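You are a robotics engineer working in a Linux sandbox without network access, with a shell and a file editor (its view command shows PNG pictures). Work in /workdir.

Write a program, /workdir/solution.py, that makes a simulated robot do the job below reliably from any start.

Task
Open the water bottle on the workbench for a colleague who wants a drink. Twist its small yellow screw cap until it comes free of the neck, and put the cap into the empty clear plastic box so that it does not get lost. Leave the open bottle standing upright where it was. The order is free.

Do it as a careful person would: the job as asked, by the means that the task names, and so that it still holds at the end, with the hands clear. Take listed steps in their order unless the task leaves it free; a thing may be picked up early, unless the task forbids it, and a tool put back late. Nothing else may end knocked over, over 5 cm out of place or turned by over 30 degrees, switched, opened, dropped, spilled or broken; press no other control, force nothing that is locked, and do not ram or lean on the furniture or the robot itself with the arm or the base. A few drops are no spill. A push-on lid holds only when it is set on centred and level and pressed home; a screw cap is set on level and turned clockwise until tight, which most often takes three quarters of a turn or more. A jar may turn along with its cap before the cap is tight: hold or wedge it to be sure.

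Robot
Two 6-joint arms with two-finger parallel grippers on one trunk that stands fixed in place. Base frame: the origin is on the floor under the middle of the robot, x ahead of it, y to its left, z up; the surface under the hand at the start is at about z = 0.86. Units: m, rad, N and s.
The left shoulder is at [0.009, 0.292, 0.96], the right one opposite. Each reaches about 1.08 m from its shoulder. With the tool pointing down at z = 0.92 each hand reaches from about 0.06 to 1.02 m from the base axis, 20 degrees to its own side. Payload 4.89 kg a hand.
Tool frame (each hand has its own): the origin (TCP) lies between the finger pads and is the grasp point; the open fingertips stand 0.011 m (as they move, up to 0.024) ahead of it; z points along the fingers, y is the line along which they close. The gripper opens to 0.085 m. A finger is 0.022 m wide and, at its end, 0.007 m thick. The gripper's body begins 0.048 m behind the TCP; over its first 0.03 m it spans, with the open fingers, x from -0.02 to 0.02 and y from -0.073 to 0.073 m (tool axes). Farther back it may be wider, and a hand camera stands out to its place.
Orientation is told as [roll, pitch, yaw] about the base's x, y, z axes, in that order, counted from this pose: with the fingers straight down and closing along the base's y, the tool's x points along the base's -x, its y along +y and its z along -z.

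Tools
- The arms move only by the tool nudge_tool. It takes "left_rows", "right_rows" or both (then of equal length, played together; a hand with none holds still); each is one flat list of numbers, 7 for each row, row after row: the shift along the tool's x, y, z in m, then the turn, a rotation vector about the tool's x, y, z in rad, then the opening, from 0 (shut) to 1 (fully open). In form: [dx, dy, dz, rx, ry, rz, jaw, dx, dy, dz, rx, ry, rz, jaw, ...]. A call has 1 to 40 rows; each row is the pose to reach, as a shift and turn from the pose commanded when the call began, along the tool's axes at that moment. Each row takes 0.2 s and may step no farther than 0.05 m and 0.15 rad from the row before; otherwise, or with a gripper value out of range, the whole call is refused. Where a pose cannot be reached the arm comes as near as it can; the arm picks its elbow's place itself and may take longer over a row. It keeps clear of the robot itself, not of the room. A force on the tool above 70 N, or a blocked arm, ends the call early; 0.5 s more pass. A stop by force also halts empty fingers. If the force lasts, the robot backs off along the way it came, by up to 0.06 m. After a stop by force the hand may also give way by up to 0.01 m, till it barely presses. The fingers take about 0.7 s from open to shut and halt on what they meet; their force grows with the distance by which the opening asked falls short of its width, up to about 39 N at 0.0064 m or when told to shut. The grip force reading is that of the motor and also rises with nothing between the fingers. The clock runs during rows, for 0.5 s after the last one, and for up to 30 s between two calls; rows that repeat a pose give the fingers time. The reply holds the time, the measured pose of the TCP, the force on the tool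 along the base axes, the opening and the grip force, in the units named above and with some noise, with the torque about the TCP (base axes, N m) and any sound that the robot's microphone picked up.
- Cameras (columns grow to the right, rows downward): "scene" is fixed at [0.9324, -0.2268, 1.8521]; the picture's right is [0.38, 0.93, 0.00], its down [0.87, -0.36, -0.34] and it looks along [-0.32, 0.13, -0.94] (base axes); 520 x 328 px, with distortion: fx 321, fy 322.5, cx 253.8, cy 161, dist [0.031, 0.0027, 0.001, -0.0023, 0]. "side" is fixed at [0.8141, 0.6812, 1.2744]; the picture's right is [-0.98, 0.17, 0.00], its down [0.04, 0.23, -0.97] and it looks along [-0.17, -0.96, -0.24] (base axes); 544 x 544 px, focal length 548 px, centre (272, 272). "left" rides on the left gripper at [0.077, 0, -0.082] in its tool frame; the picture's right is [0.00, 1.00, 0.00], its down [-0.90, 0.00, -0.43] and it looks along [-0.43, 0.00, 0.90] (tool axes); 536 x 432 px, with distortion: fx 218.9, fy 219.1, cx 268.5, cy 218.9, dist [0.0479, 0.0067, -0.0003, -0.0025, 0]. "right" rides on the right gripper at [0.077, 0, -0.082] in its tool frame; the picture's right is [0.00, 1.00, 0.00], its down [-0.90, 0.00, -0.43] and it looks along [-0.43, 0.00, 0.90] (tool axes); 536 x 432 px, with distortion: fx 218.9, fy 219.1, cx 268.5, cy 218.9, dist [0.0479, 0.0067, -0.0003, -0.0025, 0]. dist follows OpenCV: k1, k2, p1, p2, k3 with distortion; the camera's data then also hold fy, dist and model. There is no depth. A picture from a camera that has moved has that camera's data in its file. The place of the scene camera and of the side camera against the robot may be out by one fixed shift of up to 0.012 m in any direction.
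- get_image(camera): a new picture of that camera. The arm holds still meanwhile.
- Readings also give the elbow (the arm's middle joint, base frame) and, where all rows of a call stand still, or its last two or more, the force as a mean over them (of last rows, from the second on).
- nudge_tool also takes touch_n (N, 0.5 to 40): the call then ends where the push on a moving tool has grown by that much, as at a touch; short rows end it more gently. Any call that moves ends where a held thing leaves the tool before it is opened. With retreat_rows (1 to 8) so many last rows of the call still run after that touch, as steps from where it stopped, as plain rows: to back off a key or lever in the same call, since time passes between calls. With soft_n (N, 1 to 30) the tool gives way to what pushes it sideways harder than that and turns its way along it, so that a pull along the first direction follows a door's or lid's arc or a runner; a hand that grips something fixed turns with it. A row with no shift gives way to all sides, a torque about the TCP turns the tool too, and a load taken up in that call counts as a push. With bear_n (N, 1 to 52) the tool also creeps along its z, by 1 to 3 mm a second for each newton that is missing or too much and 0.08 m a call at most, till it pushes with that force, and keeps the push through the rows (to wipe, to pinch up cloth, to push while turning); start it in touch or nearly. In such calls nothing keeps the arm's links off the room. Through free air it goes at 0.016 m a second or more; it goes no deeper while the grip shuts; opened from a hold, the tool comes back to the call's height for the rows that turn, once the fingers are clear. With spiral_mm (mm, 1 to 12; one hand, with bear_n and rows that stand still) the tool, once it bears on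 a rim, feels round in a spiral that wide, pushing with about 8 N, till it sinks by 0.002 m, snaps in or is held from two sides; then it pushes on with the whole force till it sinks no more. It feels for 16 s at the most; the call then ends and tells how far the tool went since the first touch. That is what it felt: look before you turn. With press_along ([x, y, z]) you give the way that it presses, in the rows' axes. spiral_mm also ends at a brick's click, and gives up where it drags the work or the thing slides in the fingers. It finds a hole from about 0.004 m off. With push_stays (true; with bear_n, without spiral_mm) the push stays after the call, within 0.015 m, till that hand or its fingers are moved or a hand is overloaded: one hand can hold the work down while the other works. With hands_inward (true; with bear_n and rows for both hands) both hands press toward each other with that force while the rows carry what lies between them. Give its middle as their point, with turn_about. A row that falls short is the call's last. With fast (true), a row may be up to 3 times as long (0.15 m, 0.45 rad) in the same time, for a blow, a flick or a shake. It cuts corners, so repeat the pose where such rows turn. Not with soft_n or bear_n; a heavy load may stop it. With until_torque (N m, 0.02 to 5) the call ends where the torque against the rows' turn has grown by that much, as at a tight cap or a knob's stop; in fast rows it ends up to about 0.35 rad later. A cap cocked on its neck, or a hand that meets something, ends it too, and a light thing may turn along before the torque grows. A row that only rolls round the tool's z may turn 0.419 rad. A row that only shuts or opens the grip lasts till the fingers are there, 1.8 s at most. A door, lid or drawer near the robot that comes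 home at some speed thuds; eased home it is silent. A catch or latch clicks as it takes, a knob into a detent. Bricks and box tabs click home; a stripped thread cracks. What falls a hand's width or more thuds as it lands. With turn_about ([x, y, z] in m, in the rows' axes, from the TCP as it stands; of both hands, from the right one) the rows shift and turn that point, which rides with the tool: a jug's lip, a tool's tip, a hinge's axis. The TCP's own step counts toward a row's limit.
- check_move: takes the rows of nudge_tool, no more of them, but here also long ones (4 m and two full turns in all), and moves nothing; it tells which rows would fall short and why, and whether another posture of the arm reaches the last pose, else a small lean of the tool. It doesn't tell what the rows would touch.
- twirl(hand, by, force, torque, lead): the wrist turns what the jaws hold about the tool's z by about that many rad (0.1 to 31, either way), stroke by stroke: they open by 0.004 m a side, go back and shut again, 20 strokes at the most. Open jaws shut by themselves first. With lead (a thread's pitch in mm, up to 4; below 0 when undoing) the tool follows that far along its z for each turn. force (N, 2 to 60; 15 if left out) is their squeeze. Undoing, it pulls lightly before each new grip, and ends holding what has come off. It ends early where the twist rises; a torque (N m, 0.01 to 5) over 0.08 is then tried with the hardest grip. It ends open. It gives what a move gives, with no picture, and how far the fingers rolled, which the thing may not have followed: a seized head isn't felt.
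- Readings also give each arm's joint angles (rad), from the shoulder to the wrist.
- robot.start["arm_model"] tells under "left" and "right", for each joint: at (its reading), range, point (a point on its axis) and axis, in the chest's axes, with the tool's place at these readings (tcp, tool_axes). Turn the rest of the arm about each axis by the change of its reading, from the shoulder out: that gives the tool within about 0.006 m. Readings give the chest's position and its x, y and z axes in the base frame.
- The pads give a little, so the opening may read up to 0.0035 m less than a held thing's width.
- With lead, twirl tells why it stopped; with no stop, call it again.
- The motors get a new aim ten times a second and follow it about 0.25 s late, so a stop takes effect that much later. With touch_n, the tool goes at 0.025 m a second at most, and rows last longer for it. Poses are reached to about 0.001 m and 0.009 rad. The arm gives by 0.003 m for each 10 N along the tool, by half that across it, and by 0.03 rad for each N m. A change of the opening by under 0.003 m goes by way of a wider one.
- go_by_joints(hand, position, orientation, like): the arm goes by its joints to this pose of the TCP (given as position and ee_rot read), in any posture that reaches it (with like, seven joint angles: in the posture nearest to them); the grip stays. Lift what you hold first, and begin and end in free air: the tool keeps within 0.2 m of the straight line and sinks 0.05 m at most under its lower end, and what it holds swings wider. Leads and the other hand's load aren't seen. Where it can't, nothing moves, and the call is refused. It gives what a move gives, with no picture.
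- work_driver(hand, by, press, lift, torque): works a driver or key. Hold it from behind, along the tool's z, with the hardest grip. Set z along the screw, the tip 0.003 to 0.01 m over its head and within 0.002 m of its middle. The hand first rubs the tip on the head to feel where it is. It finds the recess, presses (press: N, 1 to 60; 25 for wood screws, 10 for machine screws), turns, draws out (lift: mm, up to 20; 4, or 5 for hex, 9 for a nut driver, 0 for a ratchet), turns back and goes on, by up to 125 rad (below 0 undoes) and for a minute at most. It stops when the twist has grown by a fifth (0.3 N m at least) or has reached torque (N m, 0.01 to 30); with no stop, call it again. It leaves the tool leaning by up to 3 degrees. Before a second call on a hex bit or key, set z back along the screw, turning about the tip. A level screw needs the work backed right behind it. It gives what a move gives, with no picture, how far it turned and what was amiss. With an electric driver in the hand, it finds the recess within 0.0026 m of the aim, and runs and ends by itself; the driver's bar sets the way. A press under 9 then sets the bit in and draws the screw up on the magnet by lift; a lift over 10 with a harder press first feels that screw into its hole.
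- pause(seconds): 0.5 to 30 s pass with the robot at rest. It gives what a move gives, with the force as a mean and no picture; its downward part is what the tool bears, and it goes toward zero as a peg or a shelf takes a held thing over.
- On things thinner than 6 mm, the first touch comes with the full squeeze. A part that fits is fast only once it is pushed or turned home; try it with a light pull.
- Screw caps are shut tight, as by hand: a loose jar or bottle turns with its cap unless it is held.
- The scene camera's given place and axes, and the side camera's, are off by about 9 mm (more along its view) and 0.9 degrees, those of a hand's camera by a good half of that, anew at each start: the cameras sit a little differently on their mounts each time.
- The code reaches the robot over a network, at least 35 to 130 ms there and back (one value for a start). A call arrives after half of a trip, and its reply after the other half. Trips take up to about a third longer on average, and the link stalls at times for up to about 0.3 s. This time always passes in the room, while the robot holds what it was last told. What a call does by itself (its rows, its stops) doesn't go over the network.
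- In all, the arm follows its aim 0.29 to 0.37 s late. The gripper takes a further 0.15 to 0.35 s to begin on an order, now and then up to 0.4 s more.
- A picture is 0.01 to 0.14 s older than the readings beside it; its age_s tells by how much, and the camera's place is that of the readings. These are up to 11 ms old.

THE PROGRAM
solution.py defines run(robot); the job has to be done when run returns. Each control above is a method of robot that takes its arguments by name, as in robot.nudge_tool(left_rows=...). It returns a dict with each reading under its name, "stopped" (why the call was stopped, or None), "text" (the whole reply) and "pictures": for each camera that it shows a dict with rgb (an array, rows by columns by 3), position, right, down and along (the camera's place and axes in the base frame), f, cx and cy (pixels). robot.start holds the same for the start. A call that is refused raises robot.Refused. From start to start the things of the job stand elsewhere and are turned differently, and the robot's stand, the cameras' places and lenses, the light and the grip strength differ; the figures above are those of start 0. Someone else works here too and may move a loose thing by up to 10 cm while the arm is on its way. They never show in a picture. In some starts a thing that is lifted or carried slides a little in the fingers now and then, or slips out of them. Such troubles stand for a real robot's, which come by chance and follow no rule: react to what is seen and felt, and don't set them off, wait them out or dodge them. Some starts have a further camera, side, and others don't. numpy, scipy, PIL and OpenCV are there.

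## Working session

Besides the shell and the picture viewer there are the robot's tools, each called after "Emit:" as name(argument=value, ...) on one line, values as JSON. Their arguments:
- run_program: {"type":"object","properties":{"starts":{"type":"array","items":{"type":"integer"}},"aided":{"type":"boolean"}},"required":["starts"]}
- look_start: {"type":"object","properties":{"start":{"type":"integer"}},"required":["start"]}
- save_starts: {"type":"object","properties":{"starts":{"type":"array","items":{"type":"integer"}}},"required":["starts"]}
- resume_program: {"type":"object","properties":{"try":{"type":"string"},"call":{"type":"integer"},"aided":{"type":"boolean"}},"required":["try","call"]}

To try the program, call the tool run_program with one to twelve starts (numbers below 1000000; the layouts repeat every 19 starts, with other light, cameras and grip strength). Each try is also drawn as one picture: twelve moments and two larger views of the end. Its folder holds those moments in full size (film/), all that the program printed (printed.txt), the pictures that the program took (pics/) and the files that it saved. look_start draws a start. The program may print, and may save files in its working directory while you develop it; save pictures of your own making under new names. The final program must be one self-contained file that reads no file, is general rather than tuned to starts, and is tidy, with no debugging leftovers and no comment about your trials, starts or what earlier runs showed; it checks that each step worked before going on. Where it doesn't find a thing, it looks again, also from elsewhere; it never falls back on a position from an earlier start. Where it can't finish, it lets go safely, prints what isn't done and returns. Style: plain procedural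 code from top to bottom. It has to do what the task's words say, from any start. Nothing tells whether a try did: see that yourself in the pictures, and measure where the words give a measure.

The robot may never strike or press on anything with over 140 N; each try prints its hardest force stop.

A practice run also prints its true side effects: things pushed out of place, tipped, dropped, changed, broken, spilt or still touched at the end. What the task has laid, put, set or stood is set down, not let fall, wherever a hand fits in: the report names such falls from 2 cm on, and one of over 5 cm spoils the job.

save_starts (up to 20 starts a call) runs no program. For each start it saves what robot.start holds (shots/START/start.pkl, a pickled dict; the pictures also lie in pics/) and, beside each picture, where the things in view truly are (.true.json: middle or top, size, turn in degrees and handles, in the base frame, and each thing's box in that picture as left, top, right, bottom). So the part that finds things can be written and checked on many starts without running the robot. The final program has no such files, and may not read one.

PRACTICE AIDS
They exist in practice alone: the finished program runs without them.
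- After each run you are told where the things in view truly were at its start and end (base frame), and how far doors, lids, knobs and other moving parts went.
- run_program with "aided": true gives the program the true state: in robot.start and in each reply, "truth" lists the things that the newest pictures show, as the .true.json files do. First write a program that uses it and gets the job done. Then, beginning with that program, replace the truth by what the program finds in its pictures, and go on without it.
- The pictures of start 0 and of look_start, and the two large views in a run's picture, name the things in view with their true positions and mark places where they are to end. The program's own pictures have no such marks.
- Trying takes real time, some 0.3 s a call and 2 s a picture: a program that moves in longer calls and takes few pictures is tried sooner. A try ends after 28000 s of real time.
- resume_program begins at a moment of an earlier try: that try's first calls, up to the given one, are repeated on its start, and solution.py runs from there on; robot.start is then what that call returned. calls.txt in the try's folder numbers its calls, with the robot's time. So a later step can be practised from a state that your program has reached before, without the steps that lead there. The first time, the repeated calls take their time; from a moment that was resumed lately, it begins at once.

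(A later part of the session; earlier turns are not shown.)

```bash
cd /workdir && ls && wc -l p0.py p1.py p2.py p3.py && cat p0.py && cat build.sh && cat inj_carry.py
```

```text
brief.sh
build.sh
col.py
dev.py
final_v1.py
inj_carry.py
inj_far.py
inj_move.py
inj_move2.py
inj_slip.py
inj_tmp.py
lib.py
lib_before_tidy.py
m1.png
m2.png
m3.png
mont.py
old
p0.py
p1.py
p2.py
p3.py
p3_v11.py
pics
runs
shots
solution.py
start0
t17.py
tbox.py
tbox2.py
tcap.py
tcap2.py
teq.py
tlow.py
tmc.py
tplan.py
tprof.py
util.py
vis.py
   40 p0.py
  148 p1.py
  279 p2.py
  528 p3.py
  995 total
"""Open the water bottle and lay its cap into the empty clear box.

One hand holds the bottle from the side while the other unscrews the cap from above.
A pose is [x, y, z, lean x, lean y, yaw]: the tool points down, is turned by yaw about
the vertical, and then leans its fingers toward (lean x, lean y) by that vector's length.
"""
from itertools import chain, combinations

import cv2
import numpy as np
from scipy.spatial.transform import Rotation

# The robot
HANDS = ("left", "right")
DOWN = np.diag([-1.0, 1.0, -1.0])
UP, SPIN = np.array([0, 0, 1.0, 0, 0, 0]), np.array([0, 0, 0, 0, 0, 1.0])
LOOK_ROLLS = (2.3, 0.8, -0.8, -2.3, -1.55, 1.55)
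FULL_OPEN, PICK_OPEN, RELEASE_OPEN, SHUT_TIPS = 0.085, 0.058, 0.044, 0.024
HAND_CAMERA = np.array([0.077, 0, -0.082])
MAST = np.array([-0.06, 0.0])
PARK = {"left": np.array([0.38, 0.5, 1.27, 0, 0, 0]), "right": np.array([0.38, -0.5, 1.27, 0, 0, 0])}

# The bench and the sizes of the things
TABLE = 0.86
WORK_MIDDLE, WORK_RADIUS = np.array([0.65, 0.0]), 0.62
BOTTLE_RADIUS, CAP_TOP = 0.032, TABLE + 0.216
CAP_RADIUS, CAP_HEIGHT, COLLAR_HEIGHT = 0.0152, 0.013, 0.006
COLLAR_LEVEL = CAP_TOP - CAP_HEIGHT - COLLAR_HEIGHT / 2
BOX_HALF, BOX_HEIGHT, BOX_FLOOR, RIM_WIDTH = np.array([0.066, 0.087]), 0.066, 0.002, 0.008

# The grips
HOLD_HEIGHT, HOLD_LEAN = TABLE + 0.11, np.radians(65)
GRIP_OVER_CAP = 0.011
CAP_AHEAD = GRIP_OVER_CAP + CAP_HEIGHT / 2


class Trouble(Exception):
    """A step did not work out."""


cd /workdir; cat p0.py p1.py p2.py p3.py > lib.py
if [ "$1" = final ]; then cp lib.py solution.py; else cat lib.py dev.py $1 > solution.py; fi

# ---- DEV fault injection: the cap leaves the fingers somewhere along the carry
_rng = np.random.default_rng()
_share = _rng.uniform(0.1, 0.85)
print("INJECT share", _share)
_done, _on = [], []
_pib, _mv = put_in_box, move
def put_in_box(job, hand):
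    _on.append(1)
    return _pib(job, hand)
def move(job, hand, goals, step=0.035, **guards):
    if _on and not _done and holds_cap(job, hand):
        _done.append(1)
        poses = [pose_of(job, hand)] + [within_roll(job["arms"][hand], goal) for goal in goals]
        way = steps_along(poses, step)[:40]
        k = int(_share * len(way)); part = way[:k + 4]
        position, axes = measured(job, hand)
        jaw = np.where(np.arange(len(part)) >= k, 0.55, 0)
        rows = np.column_stack([(part[:, :3] - position) @ axes, Rotation.from_matrix(axes.T @ axes_of(part)).as_rotvec(), jaw])
        job["robot"].nudge_tool(**{hand + "_rows": rows.ravel().tolist()})
        job["now"] = job["robot"].nudge_tool(**{hand + "_rows": [0, 0, 0, 0, 0, 0, 0]})
        print("INJECTED drop", file=_LOG, flush=True)
        return "slip"
    return _mv(job, hand, goals, step, **guards)
```

```bash
cd /workdir && cat p1.py
```

```text
# ---------------------------------------------------------------- pictures

def unit(vector):
    return vector / np.linalg.norm(vector)


def lens(picture):
    fx, fy = picture["f"], picture.get("fy", picture["f"])
    matrix = np.array([[fx, 0, picture["cx"]], [0, fy, picture["cy"]], [0, 0, 1]])
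    axes = np.array([picture["right"], picture["down"], picture["along"]])
    return matrix, np.array(picture.get("dist", np.zeros(5)), float), axes


def shifted(picture, shift):
    """The same picture with its camera's place corrected."""
    return {**picture, "position": picture["position"] + shift}


def to_pixels(picture, points):
    matrix, (k1, k2, p1, p2, k3), axes = lens(picture)
    local = (points - picture["position"]) @ axes.T
    depth = np.maximum(local[..., 2], 1e-3)
    x, y = np.clip(local[..., 0] / depth, -3, 3), np.clip(local[..., 1] / depth, -3, 3)
    r = x * x + y * y
    gain = 1 + r * (k1 + r * (k2 + r * k3))
    u = x * gain + 2 * p1 * x * y + p2 * (r + 2 * x * x)
    v = y * gain + 2 * p2 * x * y + p1 * (r + 2 * y * y)
    return (np.stack([u, v], -1) * np.diag(matrix)[:2] + matrix[:2, 2] - 0.5).astype(np.float32)


def to_level(picture, pixel, z):
    """The point at height z that this pixel shows."""
    matrix, dist, axes = lens(picture)
    ray = np.append(cv2.undistortPoints(np.array([[pixel]], float) + 0.5, matrix, dist), 1) @ axes
    return picture["position"] + ray * (z - picture["position"][2]) / min(ray[2], -1e-3)


def against_wood(picture):
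    """The picture's colours as shares of the bench's, which takes out brightness and colour cast."""
    rgb = cv2.GaussianBlur(picture["rgb"].astype(np.float32), (0, 0), 0.6)
    r, g, b = cv2.split(rgb)
    wood = (r > 70) & (r > 1.08 * g) & (g > 1.1 * b) & (b > 0.4 * r)
    return rgb / np.median(rgb[wood] if wood.any() else rgb.reshape(-1, 3) + 1, axis=0)


def middle_of(outline):
    m = cv2.moments(outline)
    return np.array([m["m10"], m["m01"]]) / max(m["m00"], 1e-6)


def cap_outline(picture, middle, height):
    a = np.linspace(0, 2 * np.pi, 24, endpoint=False)
    ring = CAP_RADIUS * np.column_stack([np.cos(a), np.sin(a), 0 * a])
    half = np.array([0, 0, height / 2])
    return cv2.convexHull(to_pixels(picture, middle + np.vstack([ring + half, ring - half])))


def yellow_blobs(yellow, red, bright, clipped):
    """The pixels (column, row) of each yellow patch, cut out by many limits. A glaring top counts as yellow too."""
    masks = [(yellow > least) & (red > least_red) & (red < 1.25)
             for least in (0.12, 0.22, 0.35, 0.5) for least_red in (0.7, 0.84, 0.92, 1.0)]
    plain, pale = (yellow > 0.22) & (red < 1.25), (yellow > -0.5) & (red < 1.1)
    masks += [((red > 0.88) | clipped) & (plain | (pale & (bright > least))) for least in (1.12, 1.25)]
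    for mask in masks:
        mask = cv2.morphologyEx(mask.astype(np.uint8), cv2.MORPH_OPEN, np.ones((2, 2), np.uint8))
        _, labels, stats, _ = cv2.connectedComponentsWithStats(mask, connectivity=4)
        for k in 1 + np.flatnonzero((stats[1:, 4] > 20) & (stats[1:, 4] < 9000)):
            x, y, w, h, _ = stats[k]
            yield np.argwhere(labels[y:y + h, x:x + w] == k)[:, ::-1] + [x, y]


def cap_sightings(picture, top, height):
    """Yellow patches shaped like a cap whose top is at this level: (score, [x, y]), the best first."""
    r, g, b = cv2.split(against_wood(picture))
    yellow, red, clipped = g - b, r / np.maximum(g, 0.05), picture["rgb"][..., 0] > 247
    found = []
    for pixels in yellow_blobs(yellow, red, r, clipped):
        inside = pixels[:, 1], pixels[:, 0]
        depth = np.percentile(yellow[inside], 80)
        edges = np.vstack([pixels + d for d in ((0.4, 0), (-0.4, 0), (0, 0.4), (0, -0.4))])
        blob = cv2.convexHull(edges.astype(np.float32))
        seen = middle_of(blob)
        place = to_level(picture, seen, top - height / 2)
        if depth < 0.1 or np.hypot(place[0], place[1]) > 1.3:
            continue
        place = to_level(picture, 2 * seen - middle_of(cap_outline(picture, place, height)), top - height / 2)
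        outline = cap_outline(picture, place, height)
        shared, size = cv2.intersectConvexConvex(blob, outline)[0], cv2.contourArea(blob)
        fit = shared / (size + cv2.contourArea(outline) - shared) * min(1.0, len(pixels) / size / 0.85)
        shaded = ~clipped[inside]
        hue = np.median(red[inside][shaded] if shaded.mean() > 0.15 else red[inside])
        ring = (seen + 1.4 * (outline - seen)).astype(np.float32)
        around = cv2.remap(yellow, ring[..., 0], ring[..., 1], cv2.INTER_LINEAR, borderValue=2)
        colour = np.interp(hue, [0.8, 0.94, 1.15, 1.25], [0.6, 1, 1, 0.6]) * np.interp(depth, [0.1, 0.35], [0.6, 1])
        alone = np.interp(np.mean(around > 0.6 * depth), [0.25, 0.6], [1, 0.6])
        found.append((fit * colour * alone, place[:2]))
    kept = []
    for score, place in sorted(found, key=lambda sighting: -sighting[0]):
        if score > 0.3 and all(np.linalg.norm(place - p) > 0.02 for _, p in kept):
            kept.append((score, place))
    return kept


def match_rim(picture, tones, around, reach, step, yaws, empty):
    """Search a view from above, at the rim's height, for four pale ridges in the box's shape: (score, [x, y, yaw])."""
    n = int((reach + 0.125) / step)
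    u, v = np.meshgrid(np.arange(-n, n + 1) * step, np.arange(-n, n + 1) * step)
    pixels = to_pixels(picture, np.dstack([around[0] + u, around[1] + v, np.full(u.shape, TABLE + BOX_HEIGHT)]))
    level = cv2.remap(tones, pixels[..., 0], pixels[..., 1], cv2.INTER_LINEAR)
    blue = cv2.GaussianBlur(np.log(level[..., 2] + 0.1), (0, 0), 0.0012 / step)
    dark = (level[..., 1] < 0.62).astype(np.float32)
    half = np.rint((BOX_HALF - RIM_WIDTH / 2) / step).astype(int)
    off = int(round(RIM_WIDTH / step))
    within = np.hypot(u, v) < reach
    best = (0.0, np.array([*around, 0.0]))
    for yaw in yaws:
        spin = cv2.getRotationMatrix2D((n, n), np.degrees(yaw), 1)
        turned = cv2.warpAffine(blue, spin, blue.shape)
        score = 0
        for axis in (0, 1):
            length = 2 * (half[1 - axis] - off) + 1
            for sign in (1, -1):
                outer = turned - np.roll(turned, -sign * off, 1 - axis)
                inner = turned - np.roll(turned, sign * off, 1 - axis)
                ridge = np.clip(np.minimum(outer / 0.15, inner / 0.06), 0, 1) * (turned > 0)
                ridge = np.maximum(ridge, 0.8 * cv2.dilate(ridge, np.ones((3, 1) if axis else (1, 3))))
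                side = cv2.blur(ridge, (length, 1) if axis else (1, length))
                score = score + np.roll(np.sqrt(np.maximum(side, 0)), -sign * half[axis], 1 - axis) / 4
        score = score ** 2 * within
        if empty:
            filled = cv2.blur(cv2.warpAffine(dark, spin, dark.shape), tuple(int(k) for k in 2 * (half - off) + 1))
            score = score * np.clip(1.2 - filled / 0.05, 0, 1)
        row, column = np.unravel_index(score.argmax(), score.shape)
        if score[row, column] > best[0]:
            place = cv2.invertAffineTransform(spin) @ [column, row, 1]
            best = (score[row, column], np.array([*(around + (place - n) * step), yaw]))
    return best


def box_sighting(picture, around, reach, empty):
    """The best match for the box's rim: (score, [x, y, yaw]). The camera may sit nearer or farther than told."""
    tones = against_wood(picture)
    _, box = match_rim(picture, tones, around, reach, 0.00412, np.radians(np.arange(0, 180, 5)), empty)
    sight = unit(np.array([*box[:2], TABLE + BOX_HEIGHT]) - picture["position"])
    yaws = box[2] + np.radians(np.arange(-6, 7, 1.5))
    matches = [match_rim(shifted(picture, nearer * sight), tones, box[:2], 0.015, 0.00206, yaws, empty)
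               for nearer in (0, -0.005, 0.005, -0.01, 0.01)]
    return max(matches, key=lambda match: match[0])
```

```bash
cd /workdir && cat p2.py
```

```text
# ---------------------------------------------------------------- arm geometry and planning

def other(hand):
    return HANDS[1 - HANDS.index(hand)]


def heading(angle):
    return np.stack([np.cos(angle), np.sin(angle)], -1)


def bearing_to(arm, place):
    return np.arctan2(place[1] - arm["base"][1], place[0] - arm["base"][0])


def axes_of(poses):
    """The tool's x, y and z axes, as columns, for a pose or for many."""
    zero = 0 * poses[..., 0]
    lean = Rotation.from_rotvec(np.stack([poses[..., 4], -poses[..., 3], zero], -1))
    yaw = Rotation.from_rotvec(np.stack([zero, zero, poses[..., 5]], -1))
    return (lean * yaw).as_matrix() @ DOWN


def arm_sizes(start, hand):
    """The lengths and offsets of an arm's links, from the robot's own model."""
    model = start["arm_model"][hand]
    chest = np.array(start["chest position"])
    points, axes = np.array(model["point"]) + chest, np.array(model["axis"])
    link = (points[6] - points[5]) @ axes[5]
    wrist = points[5] + link * axes[5]
    return {"base": points[0], "link": abs(link),
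            "upper": np.linalg.norm(np.cross(points[3] - points[1], axes[1])),
            "fore": np.linalg.norm(np.cross(points[4] - points[3], axes[1])),
            "tool": np.linalg.norm(model["tcp"] + chest - wrist),
            "side": (wrist - points[0]) @ axes[1], "shoulder": (points[1] - points[0]) @ axes[1]}


def hand_balls(width):
    """Balls (x, y, z, radius) in the tool frame that fill the gripper, its housing and its camera."""
    pad = width / 2 + 0.002
    half = np.array([[0, pad, 0.011, 0.011], [0, pad + 0.002, -0.004, 0.011], [0, pad + 0.013, -0.024, 0.016],
                     [0, pad / 2 + 0.034, -0.046, 0.015], [0, 0.055, -0.068, 0.015], [0, 0.015, -0.065, 0.022],
                     [-0.04, 0.012, -0.09, 0.021]])
    return np.vstack([half, half * [1, -1, 1, 1], [0.083, 0, -0.091, 0.022], [0.052, 0, -0.105, 0.012]])


def arm_shape(arm, poses, width=FULL_OPEN):
    """For each pose: balls that fill arm and hand, the pose's ease (below 0: out of reach), the wrist's roll and the
    shoulder's swing."""
    poses = np.atleast_2d(poses)
    axes = axes_of(poses)
    tcp, along = poses[:, :3], axes[:, :, 2]
    wrist = tcp - arm["tool"] * along
    out = wrist - arm["base"]
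    swing = np.arctan2(out[:, 1], out[:, 0]) - np.arcsin(np.clip(arm["side"] / np.hypot(out[:, 0], out[:, 1]), -1, 1))
    ahead = np.column_stack([heading(swing), 0 * swing])
    across = np.cross([0, 0, 1], ahead)
    link = np.cross(along, across)
    bend = np.linalg.norm(link, axis=1)
    link /= bend[:, None] + 1e-9
    knuckle = wrist - arm["link"] * link
    fore_end = knuckle - arm["side"] * across
    far, high = np.sum((fore_end - arm["base"]) * ahead, 1), fore_end[:, 2] - arm["base"][2]
    span = np.hypot(far, high)
    rise = np.arctan2(high, far) + np.arccos(
        np.clip((span ** 2 + arm["upper"] ** 2 - arm["fore"] ** 2) / (2 * span * arm["upper"]), -1, 1))
    elbow = arm["base"] + arm["upper"] * (np.cos(rise)[:, None] * ahead + np.sin(rise)[:, None] * [0, 0, 1])
    roll = np.arctan2(-np.sum(axes[:, :, 1] * link, 1), -np.sum(axes[:, :, 0] * link, 1))
    spare_reach = arm["upper"] + arm["fore"] - 0.004 - span
    ease = np.min([spare_reach, far - 0.17, 0.2 * (bend - 0.35), 0.1 * (2.9 - abs(roll))], 0)
    base, shoulder = np.broadcast_to(arm["base"], tcp.shape), arm["shoulder"] * across
    rods = [(base, base + shoulder, 0.07, 2), (base + shoulder, elbow + shoulder, 0.06, 6),
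            (elbow, fore_end, 0.046, 11), (fore_end - 0.2 * shoulder, knuckle, 0.044, 5),
            (knuckle - 0.025 * link, wrist, 0.044, 4), (wrist - 0.025 * along, tcp - 0.11 * along, 0.042, 5)]
    hand = hand_balls(width)
    centres = [a + (b - a) * t for a, b, _, n in rods for t in np.linspace(0, 1, n)]
    centres += [tcp + axes @ ball for ball in hand[:, :3]]
    radii = [r for _, _, r, n in rods for _ in range(n)] + list(hand[:, 3])
    balls = np.dstack([np.stack(centres, 1), np.broadcast_to(radii, (len(poses), len(radii)))])
    return balls, ease, roll, swing


def within_roll(arm, pose):
    """The same pose, with its yaw counted so that the wrist can turn there."""
    _, _, roll, swing = arm_shape(arm, pose)
    return np.append(pose[:5], pose[5] - 2 * np.pi * np.round((pose[5] - swing[0] - roll[0]) / (2 * np.pi)))


def gap_between(balls, fixed):
    distance = np.linalg.norm(balls[..., None, :3] - fixed[..., None, :, :3], axis=-1)
    return (distance - balls[..., None, 3] - fixed[..., None, :, 3]).min((-1, -2))


def gap_to_robot(balls, other_arm):
    """The least room between an arm and the trunk, its own upper arm or the other arm."""
    mast = np.linalg.norm(balls[..., :2] - MAST, axis=-1) - 0.035 - balls[..., 3]
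    return np.min([mast.min(-1), gap_between(balls[:, 24:], balls[:, :8]), gap_between(balls, other_arm)], 0)


def out_of_box(points, box):
    """How far points lie outside the middle line of the box's rim, seen from above."""
    offset = points[..., :2] - box[:2]
    local = np.stack([offset @ heading(box[2]), offset @ heading(box[2] + np.pi / 2)], -1)
    beyond = abs(local) - (BOX_HALF - RIM_WIDTH / 2 - 0.01)
    return np.linalg.norm(np.maximum(beyond, 0), axis=-1) + np.minimum(beyond.max(-1), 0) - 0.01


def gap_to_box(balls, box):
    aside = np.maximum(abs(out_of_box(balls, box)) - RIM_WIDTH / 2, 0)
    return (np.hypot(aside, np.maximum(balls[..., 2] - TABLE - BOX_HEIGHT, 0)) - balls[..., 3]).min(-1)


def gap_to_bottle(balls, bottle):
    radius = np.interp(balls[..., 2] - balls[..., 3] / 2, [CAP_TOP - 0.07, CAP_TOP - 0.025], [BOTTLE_RADIUS, 0.018])
    aside = np.maximum(np.linalg.norm(balls[..., :2] - bottle, axis=-1) - radius, 0)
    return (np.hypot(aside, np.maximum(balls[..., 2] - CAP_TOP, 0)) - balls[..., 3]).min(-1)


def gap_to_table(balls):
    return (balls[:, 8:, 2] - balls[:, 8:, 3]).min(-1) - TABLE


def steps_along(poses, step=0.035):
    """The straight way through these poses, cut into steps that fit one row each."""
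    way = []
    for a, b in zip(poses, poses[1:]):
        angle = np.linalg.norm(b[3:5] - a[3:5]) + abs(b[5] - a[5])
        count = int(np.ceil(max(np.linalg.norm(b[:3] - a[:3]) / step, angle / 0.12, 1)))
        way.extend(np.linspace(a, b, count + 1)[1:])
    return np.array(way)


def plan_route(job, hand, start, goal, other_arm):
    """The shortest way with good room to spare: straight, or by one point between. None if there is none."""
    def room(poses):
        balls, ease, _, _ = arm_shape(job["arms"][hand], poses, job["now"][hand + "_opening"])
        gaps = [gap_to_robot(balls, other_arm), gap_to_table(balls), np.full(len(balls), 0.03)]
        gaps += [gap_to_bottle(balls, job["bottle"])] if job["bottle"] is not None else []
        gaps += [gap_to_box(balls, job["box"])] if job["box"] is not None else []
        return np.min(gaps), ease.min()

    if gap_to_robot(arm_shape(job["arms"][hand], goal)[0], other_arm)[0] < 0:
        return None
    wanted, least_ease = room(np.array([start, goal]))
    routes = [[start, goal]]
    for share in (0, 0.25, 0.5, 0.75, 1):
        for turned in (0, 0.5, 1):
            for dx, dy in ((0, 0), (-0.12, 0), (0, 0.12), (0, -0.12), (0.12, 0)):
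                for dz in (0, 0.06, 0.14):
                    xy = start[:2] + share * (goal[:2] - start[:2]) + [dx, dy]
                    via = [*xy, max(start[2], goal[2]) + dz, *(start[3:] + turned * (goal[3:] - start[3:]))]
                    routes.append([start, np.array(via), goal])
    routes.sort(key=lambda route: np.linalg.norm(np.diff(route, axis=0) * [1, 1, 1, 0.1, 0.1, 0.05], axis=1).sum())
    best = (min(0.012, wanted - 0.002), None)
    for route in routes:
        gap, ease = room(steps_along(route, 0.02))
        if ease > min(least_ease, 0) - 0.002 and gap > best[0]:
            best = (gap, route[1:])
            if gap > wanted - 0.002:
                break
    return best[1]


def plan_hover(arm, bottle):
    """The upright pose over the cap, as high as the arm reaches; short of the cap if it does not reach that far."""
    inward = -heading(bearing_to(arm, bottle))
    for height, short in [(h, 0) for h in (0.06, 0.05, 0.04)] + [(0.035, s) for s in np.arange(0, 0.3, 0.005)]:
        pose = np.array([*(bottle + short * inward), CAP_TOP + height, 0, 0, 0])
        pose[5] = arm_shape(arm, pose)[3][0]
        if arm_shape(arm, pose)[1][0] > 0:
            break
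    return pose


def reaches_cap(job, hand):
    return np.allclose(plan_hover(job["arms"][hand], job["bottle"])[:2], job["bottle"])


def hold_way(bottle, bearing):
    """Three poses that lead to the hold: aloft, before the bottle, and around it."""
    hold = np.array([*bottle, HOLD_HEIGHT, *(HOLD_LEAN * heading(bearing)), bearing])
    back = np.append(-axes_of(hold)[:, 2], np.zeros(3))
    return [hold + 0.15 * back + 0.13 * UP, hold + 0.09 * back, hold + 0.004 * back]


def plan_hold(job, holder):
    """The best bearing from which to hold the bottle under the other hand: (merit, bearing), or None."""
    arm, bottle = job["arms"][holder], job["bottle"]
    hover = plan_hover(job["arms"][other(holder)], bottle)
    yaws = np.arange(12) * np.pi / 6
    sweep = [[*hover[:2], z, 0, 0, yaw] for z in (hover[2], CAP_TOP + GRIP_OVER_CAP) for yaw in yaws]
    swept = arm_shape(job["arms"][other(holder)], np.array(sweep))[0]
    above = np.vstack([swept[0, :-16], swept[12, :-16], swept[:, -2]])
    natural = bearing_to(arm, bottle)
    options = []
    for bearing in natural + np.radians(np.arange(-100, 101, 5)):
        balls, ease, _, _ = arm_shape(arm, steps_along(hold_way(bottle, bearing)))
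        gap = min(gap_to_robot(balls, above).min(), gap_to_box(balls, job["box"]).min(), gap_to_table(balls).min())
        if gap > 0.012 and ease.min() > 0:
            options.append((min(gap, ease.min() + 0.015, 0.04) - 0.012 * abs(bearing - 0.7 * natural), bearing))
    for merit, bearing in sorted(options, reverse=True):
        if plan_route(job, holder, PARK[holder], within_roll(arm, hold_way(bottle, bearing)[0]), swept[0]):
            return merit, bearing
    return None


def above_of(pose, height):
    """The pose from which a low pose is approached, halfway between straight down and along the fingers."""
    way = [0, 0, 1] - axes_of(pose)[..., 2]
    return pose + np.concatenate([height * way / way[..., 2:], 0 * way], -1)


def rim_hides(box, spots, cameras):
    """Whether the box's rim or wall lies between these cameras and these spots on the bench."""
    crossing = spots + (cameras[:, :2] - spots) * BOX_HEIGHT / (cameras[:, 2:] - TABLE)
    return out_of_box(crossing, box) * np.sign(out_of_box(spots, box)) < 0.015


def plan_low(job, hand, spots, picking):
    """The best pose for setting the cap down on one of the spots (the first is preferred) or for picking it up there:
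    (merit, pose), or None."""
    arm, width = job["arms"][hand], PICK_OPEN if picking else RELEASE_OPEN
    other_arm = arm_shape(job["arms"][other(hand)], PARK[other(hand)])[0][0]
    yaws = bearing_to(arm, spots[0]) + np.radians(np.arange(-180, 180, 15))
    best = None
    for lean in np.radians(np.arange(0, 51, 5)):
        if best is not None and best[0] > 0.026 - 0.02 * lean:
            break
        leans = lean * heading(np.radians(np.arange(0, 360 if lean else 1, 20)))
        z = TABLE + BOX_FLOOR + CAP_HEIGHT / 2 * np.cos(lean) + CAP_RADIUS * np.sin(lean)
        poses = np.array([[*spot, z, *tilt, yaw] for spot in spots for tilt in leans for yaw in yaws])
        targets, axes = poses[:, :2].copy(), axes_of(poses)
        poses[:, :3] -= CAP_AHEAD * axes[:, :, 2]
        camera_low, finger_low = np.maximum(-axes[:, 2, 0], 0), abs(axes[:, 2, 1])
        merit = -0.02 * (lean + camera_low) - 0.01 * finger_low - 0.05 * np.linalg.norm(targets - spots[0], axis=1)
        if picking:
            poses[:, :2] += 0.007 * axes[:, :2, 2]
            merit -= 0.005 * rim_hides(job["box"], targets, above_of(poses, 0.1)[:, :3] + axes @ HAND_CAMERA)
        keep = np.flatnonzero(finger_low < (0.12 if picking else 0.45))
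        room = np.full(len(poses), 0.028)
        for height in (0.1, 0, 0.03, 0.06):
            if len(keep):
                balls, ease, roll, _ = arm_shape(arm, above_of(poses[keep], height), width)
                gap = np.minimum(gap_to_box(balls, job["box"]) + 0.012, gap_to_bottle(balls, job["bottle"]))
                room[keep] = np.minimum(room[keep], gap)
                merit[keep] -= 0.0003 * abs(roll)
                keep = keep[(ease > 0) & (gap > 0.015)]
        merit += room
        for k in keep[np.argsort(-merit[keep])][:40]:
            if best is None or merit[k] > best[0]:
                balls = arm_shape(arm, np.array([poses[k], above_of(poses[k], 0.1)]), width)[0]
                if gap_to_robot(balls, other_arm).min() > 0.02:
                    best = (merit[k], poses[k])
    return best


def plan_pick(job, hand, place):
    return plan_low(job, hand, [place], True)


def plan_put(job, hand):
    box = job["box"]
    return plan_low(job, hand, [box[:2] + u * heading(box[2]) + v * heading(box[2] + np.pi / 2)
                                for u in (0, -0.02, 0.02) for v in (0, -0.02, 0.02, -0.04, 0.04)], False)


def choose_twister(job):
    """The hand that is to unscrew the cap: it should reach cap and box, and leave the other room to hold the bottle."""
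    options = []
    for hand in HANDS:
        hover, hold = plan_hover(job["arms"][hand], job["bottle"]), plan_hold(job, other(hand))
        short = np.linalg.norm(hover[:2] - job["bottle"])
        if hold and short < 0.12:
            put = plan_put(job, hand)
            options.append((hold[0] + (put[0] if put else -0.1) + 0.3 * hover[2] - 50 * short, hand))
    if not options:
        raise Trouble("the two hands cannot both reach the bottle")
    return max(options)[1]
```

```bash
cd /workdir && cat p3.py
```

```text
# ---------------------------------------------------------------- moving

def measured(job, hand):
    """The tool's position and axes by the latest readings."""
    now = job["now"]
    return np.array(now[hand + "_position"]), Rotation.from_euler("xyz", now[hand + "_ee_rot"]).as_matrix() @ DOWN


def pose_of(job, hand):
    position, axes = measured(job, hand)
    flat = np.hypot(axes[0, 2], axes[1, 2])
    pose = np.array([*position, *(axes[:2, 2] / max(flat, 1e-9) * np.arctan2(flat, -axes[2, 2])), 0])
    rest = axes_of(pose).T @ axes
    pose[5] = np.arctan2(rest[0, 1], rest[0, 0])
    return within_roll(job["arms"][hand], pose)


def move(job, hand, goals, step=0.035, **guards):
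    """Move straight from goal to goal. Returns why the move ended early, or None."""
    poses = [pose_of(job, hand)] + [within_roll(job["arms"][hand], goal) for goal in goals]
    way = np.vstack([steps_along(poses, step), poses[-1]])
    for part in np.array_split(way, int(np.ceil(len(way) / 40))):
        position, axes = measured(job, hand)
        shifts, turns = (part[:, :3] - position) @ axes, Rotation.from_matrix(axes.T @ axes_of(part)).as_rotvec()
        rows = np.column_stack([shifts, turns, np.full(len(part), job["jaws"][hand] / FULL_OPEN)])
        job["now"] = job["robot"].nudge_tool(**{hand + "_rows": rows.ravel().tolist()}, **guards)
        if job["now"]["stopped"]:
            return job["now"]["stopped"]
    return None


def go(job, hand, goals, step=0.035):
    """Move through free air and check the arrival. Returns False if the hand lost what it carried."""
    carrying = holds_cap(job, hand)
    for remaining in (goals, goals[-1:]):
        stopped = move(job, hand, remaining, step)
        if carrying and not holds_cap(job, hand):
            return False
        off = np.linalg.norm(measured(job, hand)[0] - goals[-1][:3])
        if off < 0.002 or off > (0.02 if stopped else 0.06):
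            break
    if off > 0.008:
        raise Trouble(f"the {hand} hand did not get where it should ({stopped})")
    return True


def travel(job, hand, goal):
    """Go to the goal by a planned route; the other hand is parked first if it is in the way."""
    for may_park in (True, False):
        other_arm = arm_shape(job["arms"][other(hand)], pose_of(job, other(hand)))[0][0]
        start, goal = pose_of(job, hand), within_roll(job["arms"][hand], goal)
        if np.allclose(start, goal, atol=0.008):
            return True
        route = plan_route(job, hand, start, goal, other_arm)
        if route:
            return go(job, hand, route)
        if may_park and job["holder"] is None and not np.allclose(goal[:3], PARK[hand][:3]):
            travel(job, other(hand), PARK[other(hand)])
    raise Trouble(f"there is no free way for the {hand} hand")


def set_jaw(job, hand, width):
    """Open or shut the fingers. Returns the opening at which they came to rest."""
    job["jaws"][hand] = width
    job["now"] = job["robot"].nudge_tool(**{hand + "_rows": [0, 0, 0, 0, 0, 0, width / FULL_OPEN]})
    return job["now"][hand + "_opening"]


def holds_cap(job, hand):
    return job["jaws"][hand] == 0 and 0.008 < job["now"][hand + "_opening"] < 0.04


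# ---------------------------------------------------------------- looking

def look(job, camera):
    picture = job["robot"].get_image(camera=camera)["pictures"][camera]
    if camera in HANDS:
        return shifted(picture, measured(job, camera)[1] @ job["camera shift"][camera])
    return picture


def views(job):
    """Pictures of the bench: first as things stand, then with the arms aside, then from over the bench."""
    for camera in ("scene", *HANDS):
        yield look(job, camera)
    for hand in HANDS:
        travel(job, hand, PARK[hand])
    yield look(job, "scene")
    for hand, side in zip(HANDS, (1, -1)):
        for x, z, lean, yaw in [(0.5, 1.3, 0, 0)] + [(0.72, 1.25, 0.3, turn) for turn in (0, 1.6, -1.6)]:
            travel(job, hand, np.array([x, 0.1 * side, z, lean, 0, yaw * side]))
            yield look(job, hand)
        travel(job, hand, PARK[hand])


def find_bottle(job, refuted=()):
    """Find the bottle by its cap. Places at which a close look has shown no cap are passed over."""
    for picture in views(job):
        for score, place in cap_sightings(picture, CAP_TOP, CAP_HEIGHT + COLLAR_HEIGHT):
            if score > 0.7 and np.linalg.norm(place) < 1.05 and all(np.linalg.norm(place - p) > 0.02 for p in refuted):
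                job["bottle"] = place
                return
    raise Trouble("the bottle was not found")


def find_box(job):
    for picture in views(job):
        score, box = box_sighting(picture, WORK_MIDDLE, WORK_RADIUS, True)
        if score > 0.6:
            job["box"] = box
            return
    raise Trouble("the empty box was not found")


def box_moved(job, picture, least):
    """Take over the box's place if the picture shows it farther off than least. None: it does not show the box."""
    score, box = box_sighting(picture, job["box"][:2], 0.15, False)
    shift, turn = np.linalg.norm(box[:2] - job["box"][:2]), abs(np.sin(box[2] - job["box"][2]))
    if score < (0.7 if shift > 0.04 or turn > 0.25 else 0.55):
        return None
    if shift > least or turn > 0.1:
        job["box"] = box
        return True
    return False


def cap_on_bottle(job, picture):
    """Where the picture shows the cap on the bottle, near its last known place, or None."""
    for score, place in cap_sightings(picture, CAP_TOP, CAP_HEIGHT + COLLAR_HEIGHT):
        if score > 0.6 and np.linalg.norm(place - job["bottle"]) < 0.15:
            return place
    return None


def cap_below(job, hand):
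    """Hover over the bottle and roll the wrist until the cap, which may glare, is seen. Returns its place, or None."""
    hover = plan_hover(job["arms"][hand], job["bottle"])
    for roll in LOOK_ROLLS:
        travel(job, hand, hover + roll * SPIN)
        place = cap_on_bottle(job, look(job, hand))
        if place is not None:
            return place
    return None


def fit_looks(job, hand, looks):
    """Take the cap's place and the camera's mounting error from the most looks that agree, three at least."""
    for used in chain(*(combinations(looks, count) for count in range(len(looks), 2, -1))):
        matrix = np.vstack([np.hstack([np.eye(2), -axes[:2]]) for _, axes, _ in used])
        seen = np.hstack([place for _, _, place in used])
        fit = np.linalg.lstsq(matrix, seen, rcond=None)[0]
        if abs(matrix @ fit - seen).max() < 0.0015 and np.linalg.norm(fit[2:]) < 0.025:
            job["bottle"] = fit[:2]
            job["camera shift"][hand] += [*fit[2:], 0]
            for picture, axes, _ in used:
                box_moved(job, shifted(picture, axes @ fit[2:]), 0.004)
            return True
    return False


def gauge_cap(job, hand):
    """Look at the cap with the wrist rolled four ways or more. The camera's mounting error turns with the wrist and
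    the cap does not, which gives both. Returns whether the looks agree."""
    hover = plan_hover(job["arms"][hand], job["bottle"])
    looks = []
    for count, roll in enumerate(LOOK_ROLLS, 1):
        go(job, hand, [hover + roll * SPIN])
        picture = look(job, hand)
        place = cap_on_bottle(job, picture)
        if place is not None:
            looks.append((picture, measured(job, hand)[1][:, :2], place))
            if count >= 4 and fit_looks(job, hand, looks):
                return True
    return False


def gauge_camera(job, hand):
    """Correct this hand's camera, across its line of sight, by the cap on the bottle, whose place is well known."""
    picture = look(job, hand)
    place = cap_on_bottle(job, picture)
    if place is not None:
        sight = unit(np.array([*job["bottle"], CAP_TOP - (CAP_HEIGHT + COLLAR_HEIGHT) / 2]) - picture["position"])
        error = np.append(job["bottle"] - place, 0)
        error -= (error @ sight) * sight
        if np.linalg.norm(error) < 0.02:
            job["camera shift"][hand] += error @ measured(job, hand)[1]


def bottle_stays(job, twister):
    place = cap_on_bottle(job, look(job, twister))
    return place is not None and np.linalg.norm(place - job["bottle"]) < 0.004


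def collar_seen(job, picture):
    """Whether a picture from the side shows the yellow collar where the neck of the upright bottle has to be."""
    collar = np.array([*job["bottle"], COLLAR_LEVEL])
    column, row = to_pixels(picture, collar)
    reach = 0.025 * picture["f"] / np.linalg.norm(collar - picture["position"])
    r, g, b = cv2.split(against_wood(picture))
    rows, columns = np.nonzero((g - b > 0.1 * g) & (r > 0.85 * g) & (r < 1.25 * g))
    return np.count_nonzero(np.hypot(columns - column, rows - row) < reach) > 15


def loose_caps(job, picture):
    """Sightings of the cap lying on the bench or in the box. The bottle's collar does not count."""
    to_collar = np.array([*job["bottle"], COLLAR_LEVEL]) - picture["position"]
    least_angle = 0.02 / np.linalg.norm(to_collar)
    return [(score, place) for score, place in cap_sightings(picture, TABLE + CAP_HEIGHT, CAP_HEIGHT)
            if np.linalg.norm(unit(np.append(place, TABLE) - picture["position"]) - unit(to_collar)) > least_angle]


def bare_spots(job):
    """Places on bare wood, clear of bottle and box, the nearest to the way between the two first."""
    picture = look(job, "scene")
    r, g, b = cv2.split(against_wood(picture))
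    bare = np.float32((abs(r / (g + 0.01) - 1) < 0.12) & (abs(b / (g + 0.01) - 1.05) < 0.25) & (abs(g - 1) < 0.4))
    steps = np.arange(-0.07, 0.071, 0.01)
    patch = np.array([[x, y, TABLE] for x in steps for y in steps])[None]
    spots = []
    for x in np.arange(0.4, 0.85, 0.03):
        for y in np.arange(-0.3, 0.31, 0.03):
            pixels = to_pixels(picture, patch + [x, y, 0])
            spot = np.array([x, y])
            if (cv2.remap(bare, pixels[..., 0], pixels[..., 1], cv2.INTER_NEAREST).mean() > 0.95
                    and np.linalg.norm(spot - job["bottle"]) > 0.13 and out_of_box(spot, job["box"]) > 0.09):
                spots.append(spot)
    return sorted(spots, key=lambda spot: np.linalg.norm(spot - job["bottle"]) + np.linalg.norm(spot - job["box"][:2]))


# ---------------------------------------------------------------- the steps of the job

def take_hold(job, holder):
    """Close the holding hand round the bottle, checking from above on the way that the bottle is still there."""
    twister, hold = other(holder), plan_hold(job, holder)
    if hold is None:
        return False
    way = hold_way(job["bottle"], hold[1])
    travel(job, holder, way[0])
    gauge_camera(job, holder)
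    if box_moved(job, look(job, "scene"), 0.04) or not bottle_stays(job, twister):
        return False
    job["holder"] = holder
    go(job, holder, way[1:2], 0.02)
    if bottle_stays(job, twister):
        go(job, holder, way[2:], 0.01)
        if bottle_stays(job, twister):
            set_jaw(job, holder, 2 * BOTTLE_RADIUS + 0.006)
            if abs(set_jaw(job, holder, 0) - 2 * BOTTLE_RADIUS) < 0.009:
                return True
    leave_bottle(job)
    return False


def shift_bottle(job, shift):
    """Lift the held bottle just off the bench and stand it down again this far away."""
    holder = job["holder"]
    start = pose_of(job, holder)
    goal = start + [*shift, 0, 0, 0, 0]
    go(job, holder, [start + 0.006 * UP, goal + 0.006 * UP], 0.005)
    move(job, holder, [goal - 0.002 * UP], 0.002, touch_n=7)
    job["bottle"], job["bottle shift"] = job["bottle"] + shift, job["bottle shift"] + shift


def bring_within_reach(job, twister):
    """Have the holding hand bring the bottle near enough for the other, along a way that is clear of the box."""
    arm = job["arms"][twister]
    for length in np.arange(0.02, 0.16, 0.01):
        for turn in (0, 0.4, -0.4, 0.8, -0.8):
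            shift = -length * heading(bearing_to(arm, job["bottle"]) + turn)
            way = pose_of(job, job["holder"]) + np.linspace(0, 1, 8)[:, None] * [*shift, 0, 0, 0, 0]
            balls, ease, _, _ = arm_shape(job["arms"][job["holder"]], way)
            hand_clear = ease.min() > 0 and gap_to_box(balls, job["box"]).min() > 0.008
            bottle_clear = out_of_box(way, job["box"]).min() > BOTTLE_RADIUS + 0.015
            if hand_clear and bottle_clear and plan_hover(arm, job["bottle"] + shift)[2] > CAP_TOP + 0.045:
                shift_bottle(job, shift)
                return
    raise Trouble("the cap is out of reach")


def leave_bottle(job):
    """Stand the bottle where it was, open the hand gently and draw it back. Returns whether it is seen to stand."""
    holder = job["holder"]
    if job["bottle shift"].any():
        shift_bottle(job, -job["bottle shift"])
    if job["jaws"][holder] == 0:
        set_jaw(job, holder, 2 * BOTTLE_RADIUS + 0.003)
        set_jaw(job, holder, FULL_OPEN)
    pose = pose_of(job, holder)
    along = axes_of(pose)[:, 2]
    hold = pose[:3] + along * (HOLD_HEIGHT - pose[2]) / along[2]
    way = hold_way(hold[:2], pose[5])
    go(job, holder, way[1:2], 0.015)
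    stands = collar_seen(job, look(job, holder))
    go(job, holder, way[:1], 0.025)
    job["holder"] = None
    return stands


def hold_bottle(job):
    """Bring one hand over the cap and the other round the bottle. Returns the upper hand."""
    refuted = []
    for _ in range(8):
        twister = choose_twister(job)
        travel(job, other(twister), PARK[other(twister)])
        place = cap_below(job, twister)
        if place is None:
            refuted.append(job["bottle"])
            find_bottle(job, refuted[1:])
            continue
        moved = np.linalg.norm(place - job["bottle"]) > 0.025
        job["bottle"] = place
        if moved or not gauge_cap(job, twister) or np.linalg.norm(place - job["bottle"]) > 0.02:
            continue
        if (reaches_cap(job, twister) or choose_twister(job) == twister) and take_hold(job, other(twister)):
            return twister
    raise Trouble("the bottle could not be taken hold of")


def lift_cap(job, hand, height):
    """Pull the gripped cap up lightly. Returns False if the thread still holds it."""
    pose = pose_of(job, hand)
    caught = move(job, hand, [pose + (height - pose[2]) * UP], 0.005, touch_n=8)
    return not caught or job["now"][hand + "_opening"] < 0.008


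def unscrew(job, hand):
    """Feel for the cap's top, take it by its rim and turn it off. Ends with the cap lifted clear of the neck."""
    for attempt in range(5):
        if attempt or not bottle_stays(job, hand):
            gauge_cap(job, hand)
        if not reaches_cap(job, hand):
            bring_within_reach(job, hand)
            continue
        over = plan_hover(job["arms"][hand], job["bottle"])
        go(job, hand, [over])
        set_jaw(job, hand, 0)
        touched = move(job, hand, [over + (CAP_TOP + SHUT_TIPS - 0.01 - over[2]) * UP], 0.003, touch_n=3)
        top = measured(job, hand)[0][2] - SHUT_TIPS
        go(job, hand, [over + (top + SHUT_TIPS + 0.006 - over[2]) * UP])
        set_jaw(job, hand, 0.048)
        if touched and abs(top - CAP_TOP) < 0.012:
            blocked = move(job, hand, [over + (top + GRIP_OVER_CAP - over[2]) * UP], 0.005, touch_n=6)
            if not blocked and abs(set_jaw(job, hand, 0) - 2 * CAP_RADIUS) < 0.006:
                if job["cap off"] and lift_cap(job, hand, over[2]):
                    return
                job["now"] = job["robot"].twirl(hand=hand, by=-13.0, force=40, torque=2.0, lead=-3.0)
                set_jaw(job, hand, 0)
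                if lift_cap(job, hand, over[2]):
                    return
        set_jaw(job, hand, 0.06)
        pose = pose_of(job, hand)
        go(job, hand, [pose + (over[2] - pose[2]) * UP])
    raise Trouble("the cap does not come off")


def set_down(job, hand, pose):
    """From above the pose, lower the cap until it rests, and let go only then. Returns whether it was set down."""
    move(job, hand, [above_of(pose, -0.008)], 0.005, touch_n=4)
    rests = measured(job, hand)[0][2] - pose[2] < 0.016 and holds_cap(job, hand)
    if rests:
        set_jaw(job, hand, RELEASE_OPEN)
    go(job, hand, [above_of(pose, 0.1)], 0.015)
    return rests


def grip_lying_cap(job, hand, pose):
    """Feel for the surface on both sides of the cap, shut the fingers just clear of it, and rise again."""
    go(job, hand, [above_of(pose, 0.1)])
    move(job, hand, [above_of(pose, -0.014)], 0.005, touch_n=4)
    height = measured(job, hand)[0][2] - pose[2]
    if height < 0.02:
        go(job, hand, [above_of(pose, height + 0.002 + 0.0033 * np.cos(np.linalg.norm(pose[3:5])))])
        set_jaw(job, hand, 0)
        if not holds_cap(job, hand):
            set_jaw(job, hand, PICK_OPEN)
    go(job, hand, [above_of(pose, 0.1)], 0.015)


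def pick_up(job, place, well_seen):
    """Try to pick up the cap that lies about here, with the hand that can best bring it to the box.
    Returns that hand, or None if neither can get there."""
    options = []
    for hand in HANDS:
        pick, put = plan_pick(job, hand, place), plan_put(job, hand)
        if pick:
            options.append((pick[0] + (put[0] if put else -0.1), hand, pick[1]))
    if not options:
        return None
    _, hand, pose = max(options, key=lambda option: option[0])
    travel(job, other(hand), PARK[other(hand)])
    set_jaw(job, hand, PICK_OPEN)
    for tolerance in (0.006, 0.009, 0.012, 0.015):
        travel(job, hand, above_of(pose, 0.1))
        picture = look(job, hand)
        box_shifted = box_moved(job, picture, tolerance)
        near = [(score, p) for score, p in loose_caps(job, picture)
                if np.linalg.norm(p - place) < (0.13 if score > 0.65 else 0.04)]
        if not near:
            break
        score, seen = near[0]
        shift = np.zeros(2) if well_seen and score < 0.75 else seen - place
        place, well_seen = place + shift, well_seen or score > 0.75
        if np.linalg.norm(shift) < tolerance and not box_shifted:
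            grip_lying_cap(job, hand, pose + [*shift, 0, 0, 0, 0])
            break
        pick = plan_pick(job, hand, place)
        if pick is None:
            break
        pose = pick[1]
    return hand


def lay_aside(job, hand):
    """Set the cap down on a bare spot of the bench that both hands reach."""
    for spot in bare_spots(job)[:60]:
        plans = [plan_pick(job, h, spot) for h in (hand, other(hand))]
        if all(plan and plan[0] > 0.02 for plan in plans):
            if travel(job, hand, above_of(plans[0][1], 0.1)):
                set_down(job, hand, plans[0][1])
            return


def put_in_box(job, hand):
    """Carry the cap over the box, look where the box is now, and set the cap on its floor. Returns whether it did."""
    found_again = False
    for tolerance in (0.004, 0.007, 0.01, 0.013, 0.016):
        put = plan_put(job, hand)
        if put is None or not travel(job, hand, above_of(put[1], 0.1)):
            return False
        moved = box_moved(job, look(job, hand), tolerance)
        if moved is None and not found_again:
            find_box(job)
            found_again = True
        elif not moved:
            return set_down(job, hand, put[1])
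    return False


def in_box(job, place):
    return out_of_box(place, job["box"]) < -0.01


def find_loose_cap(job, hand, missed):
    """Where the cap lies and whether it was seen well, or None. Places outside the box at which two tries have failed
    are passed over."""
    if job["jaws"][hand] == 0:
        set_jaw(job, hand, PICK_OPEN)
    for picture in chain([look(job, hand)], views(job)):
        close_by = picture["position"][2] < TABLE + 0.4
        for score, place in loose_caps(job, picture):
            if score > 0.62 and (in_box(job, place) or sum(np.linalg.norm(place - p) < 0.02 for p in missed) < 2):
                box_moved(job, picture, 0.004 if close_by else 0.04)
                return place, close_by and score > 0.75
    return None


def open_bottle(job):
    """Hold the bottle, take its cap off and let the bottle go. Returns the hand that took the cap."""
    twister = hold_bottle(job)
    unscrew(job, twister)
    job["cap off"] = True
    job["bottle stands"] = leave_bottle(job)
    travel(job, other(twister), PARK[other(twister)])
    return twister


def stow_cap(job, hand):
    """Get the cap into the box: hand it over by the bench if the other hand has more room, fetch it if it slips."""
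    set_in, missed = False, []
    for _ in range(20):
        if holds_cap(job, hand):
            box_moved(job, look(job, "scene"), 0.04)
            own, others = plan_put(job, hand), plan_put(job, other(hand))
            if not own and not others:
                raise Trouble("the box is out of reach")
            if others and (not own or own[0] < min(0.01, others[0] - 0.004)):
                lay_aside(job, hand)
            set_in, missed = holds_cap(job, hand) and put_in_box(job, hand), []
            continue
        sighting = find_loose_cap(job, hand, missed)
        if sighting is None:
            print("The cap is not seen on the bench; it may have fallen back onto the neck.")
            hand = open_bottle(job)
            continue
        if in_box(job, sighting[0]) and (set_in or len(missed) > 1):
            return
        hand, set_in = pick_up(job, *sighting) or hand, False
        missed.append(sighting[0])
    raise Trouble("the cap could not be brought into the box")


def let_go(job):
    """Leave everything at rest and the hands clear."""
    for hand in HANDS:
        if hand != job["holder"] and not (job["cap off"] and holds_cap(job, hand)):
            set_jaw(job, hand, PICK_OPEN)
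    if job["holder"]:
        leave_bottle(job)
    for hand in HANDS:
        if holds_cap(job, hand):
            travel(job, other(hand), PARK[other(hand)])
            lay_aside(job, hand)
    for hand in HANDS:
        travel(job, hand, PARK[hand])


def run(robot):
    job = {"robot": robot, "now": robot.start, "arms": {hand: arm_sizes(robot.start, hand) for hand in HANDS},
           "jaws": {hand: FULL_OPEN for hand in HANDS}, "camera shift": {hand: np.zeros(3) for hand in HANDS},
           "bottle": None, "bottle shift": np.zeros(2), "box": None,
           "holder": None, "cap off": False, "bottle stands": False}
    try:
        find_bottle(job)
        find_box(job)
        stow_cap(job, open_bottle(job))
        if job["bottle stands"]:
            print("Done: the bottle stands open and its cap lies in the box.")
        else:
            print("Not done: the cap lies in the box, but the bottle was not seen standing in its place.")
    except (Trouble, robot.Refused) as trouble:
        state = "the cap is off but" if job["cap off"] else "the bottle is not open and the cap is"
        print(f"Not done: {state} not in the box ({trouble}).")
    try:
        let_go(job)
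    except (Trouble, robot.Refused) as trouble:
        print(f"The hands could not be moved aside: {trouble}")
```

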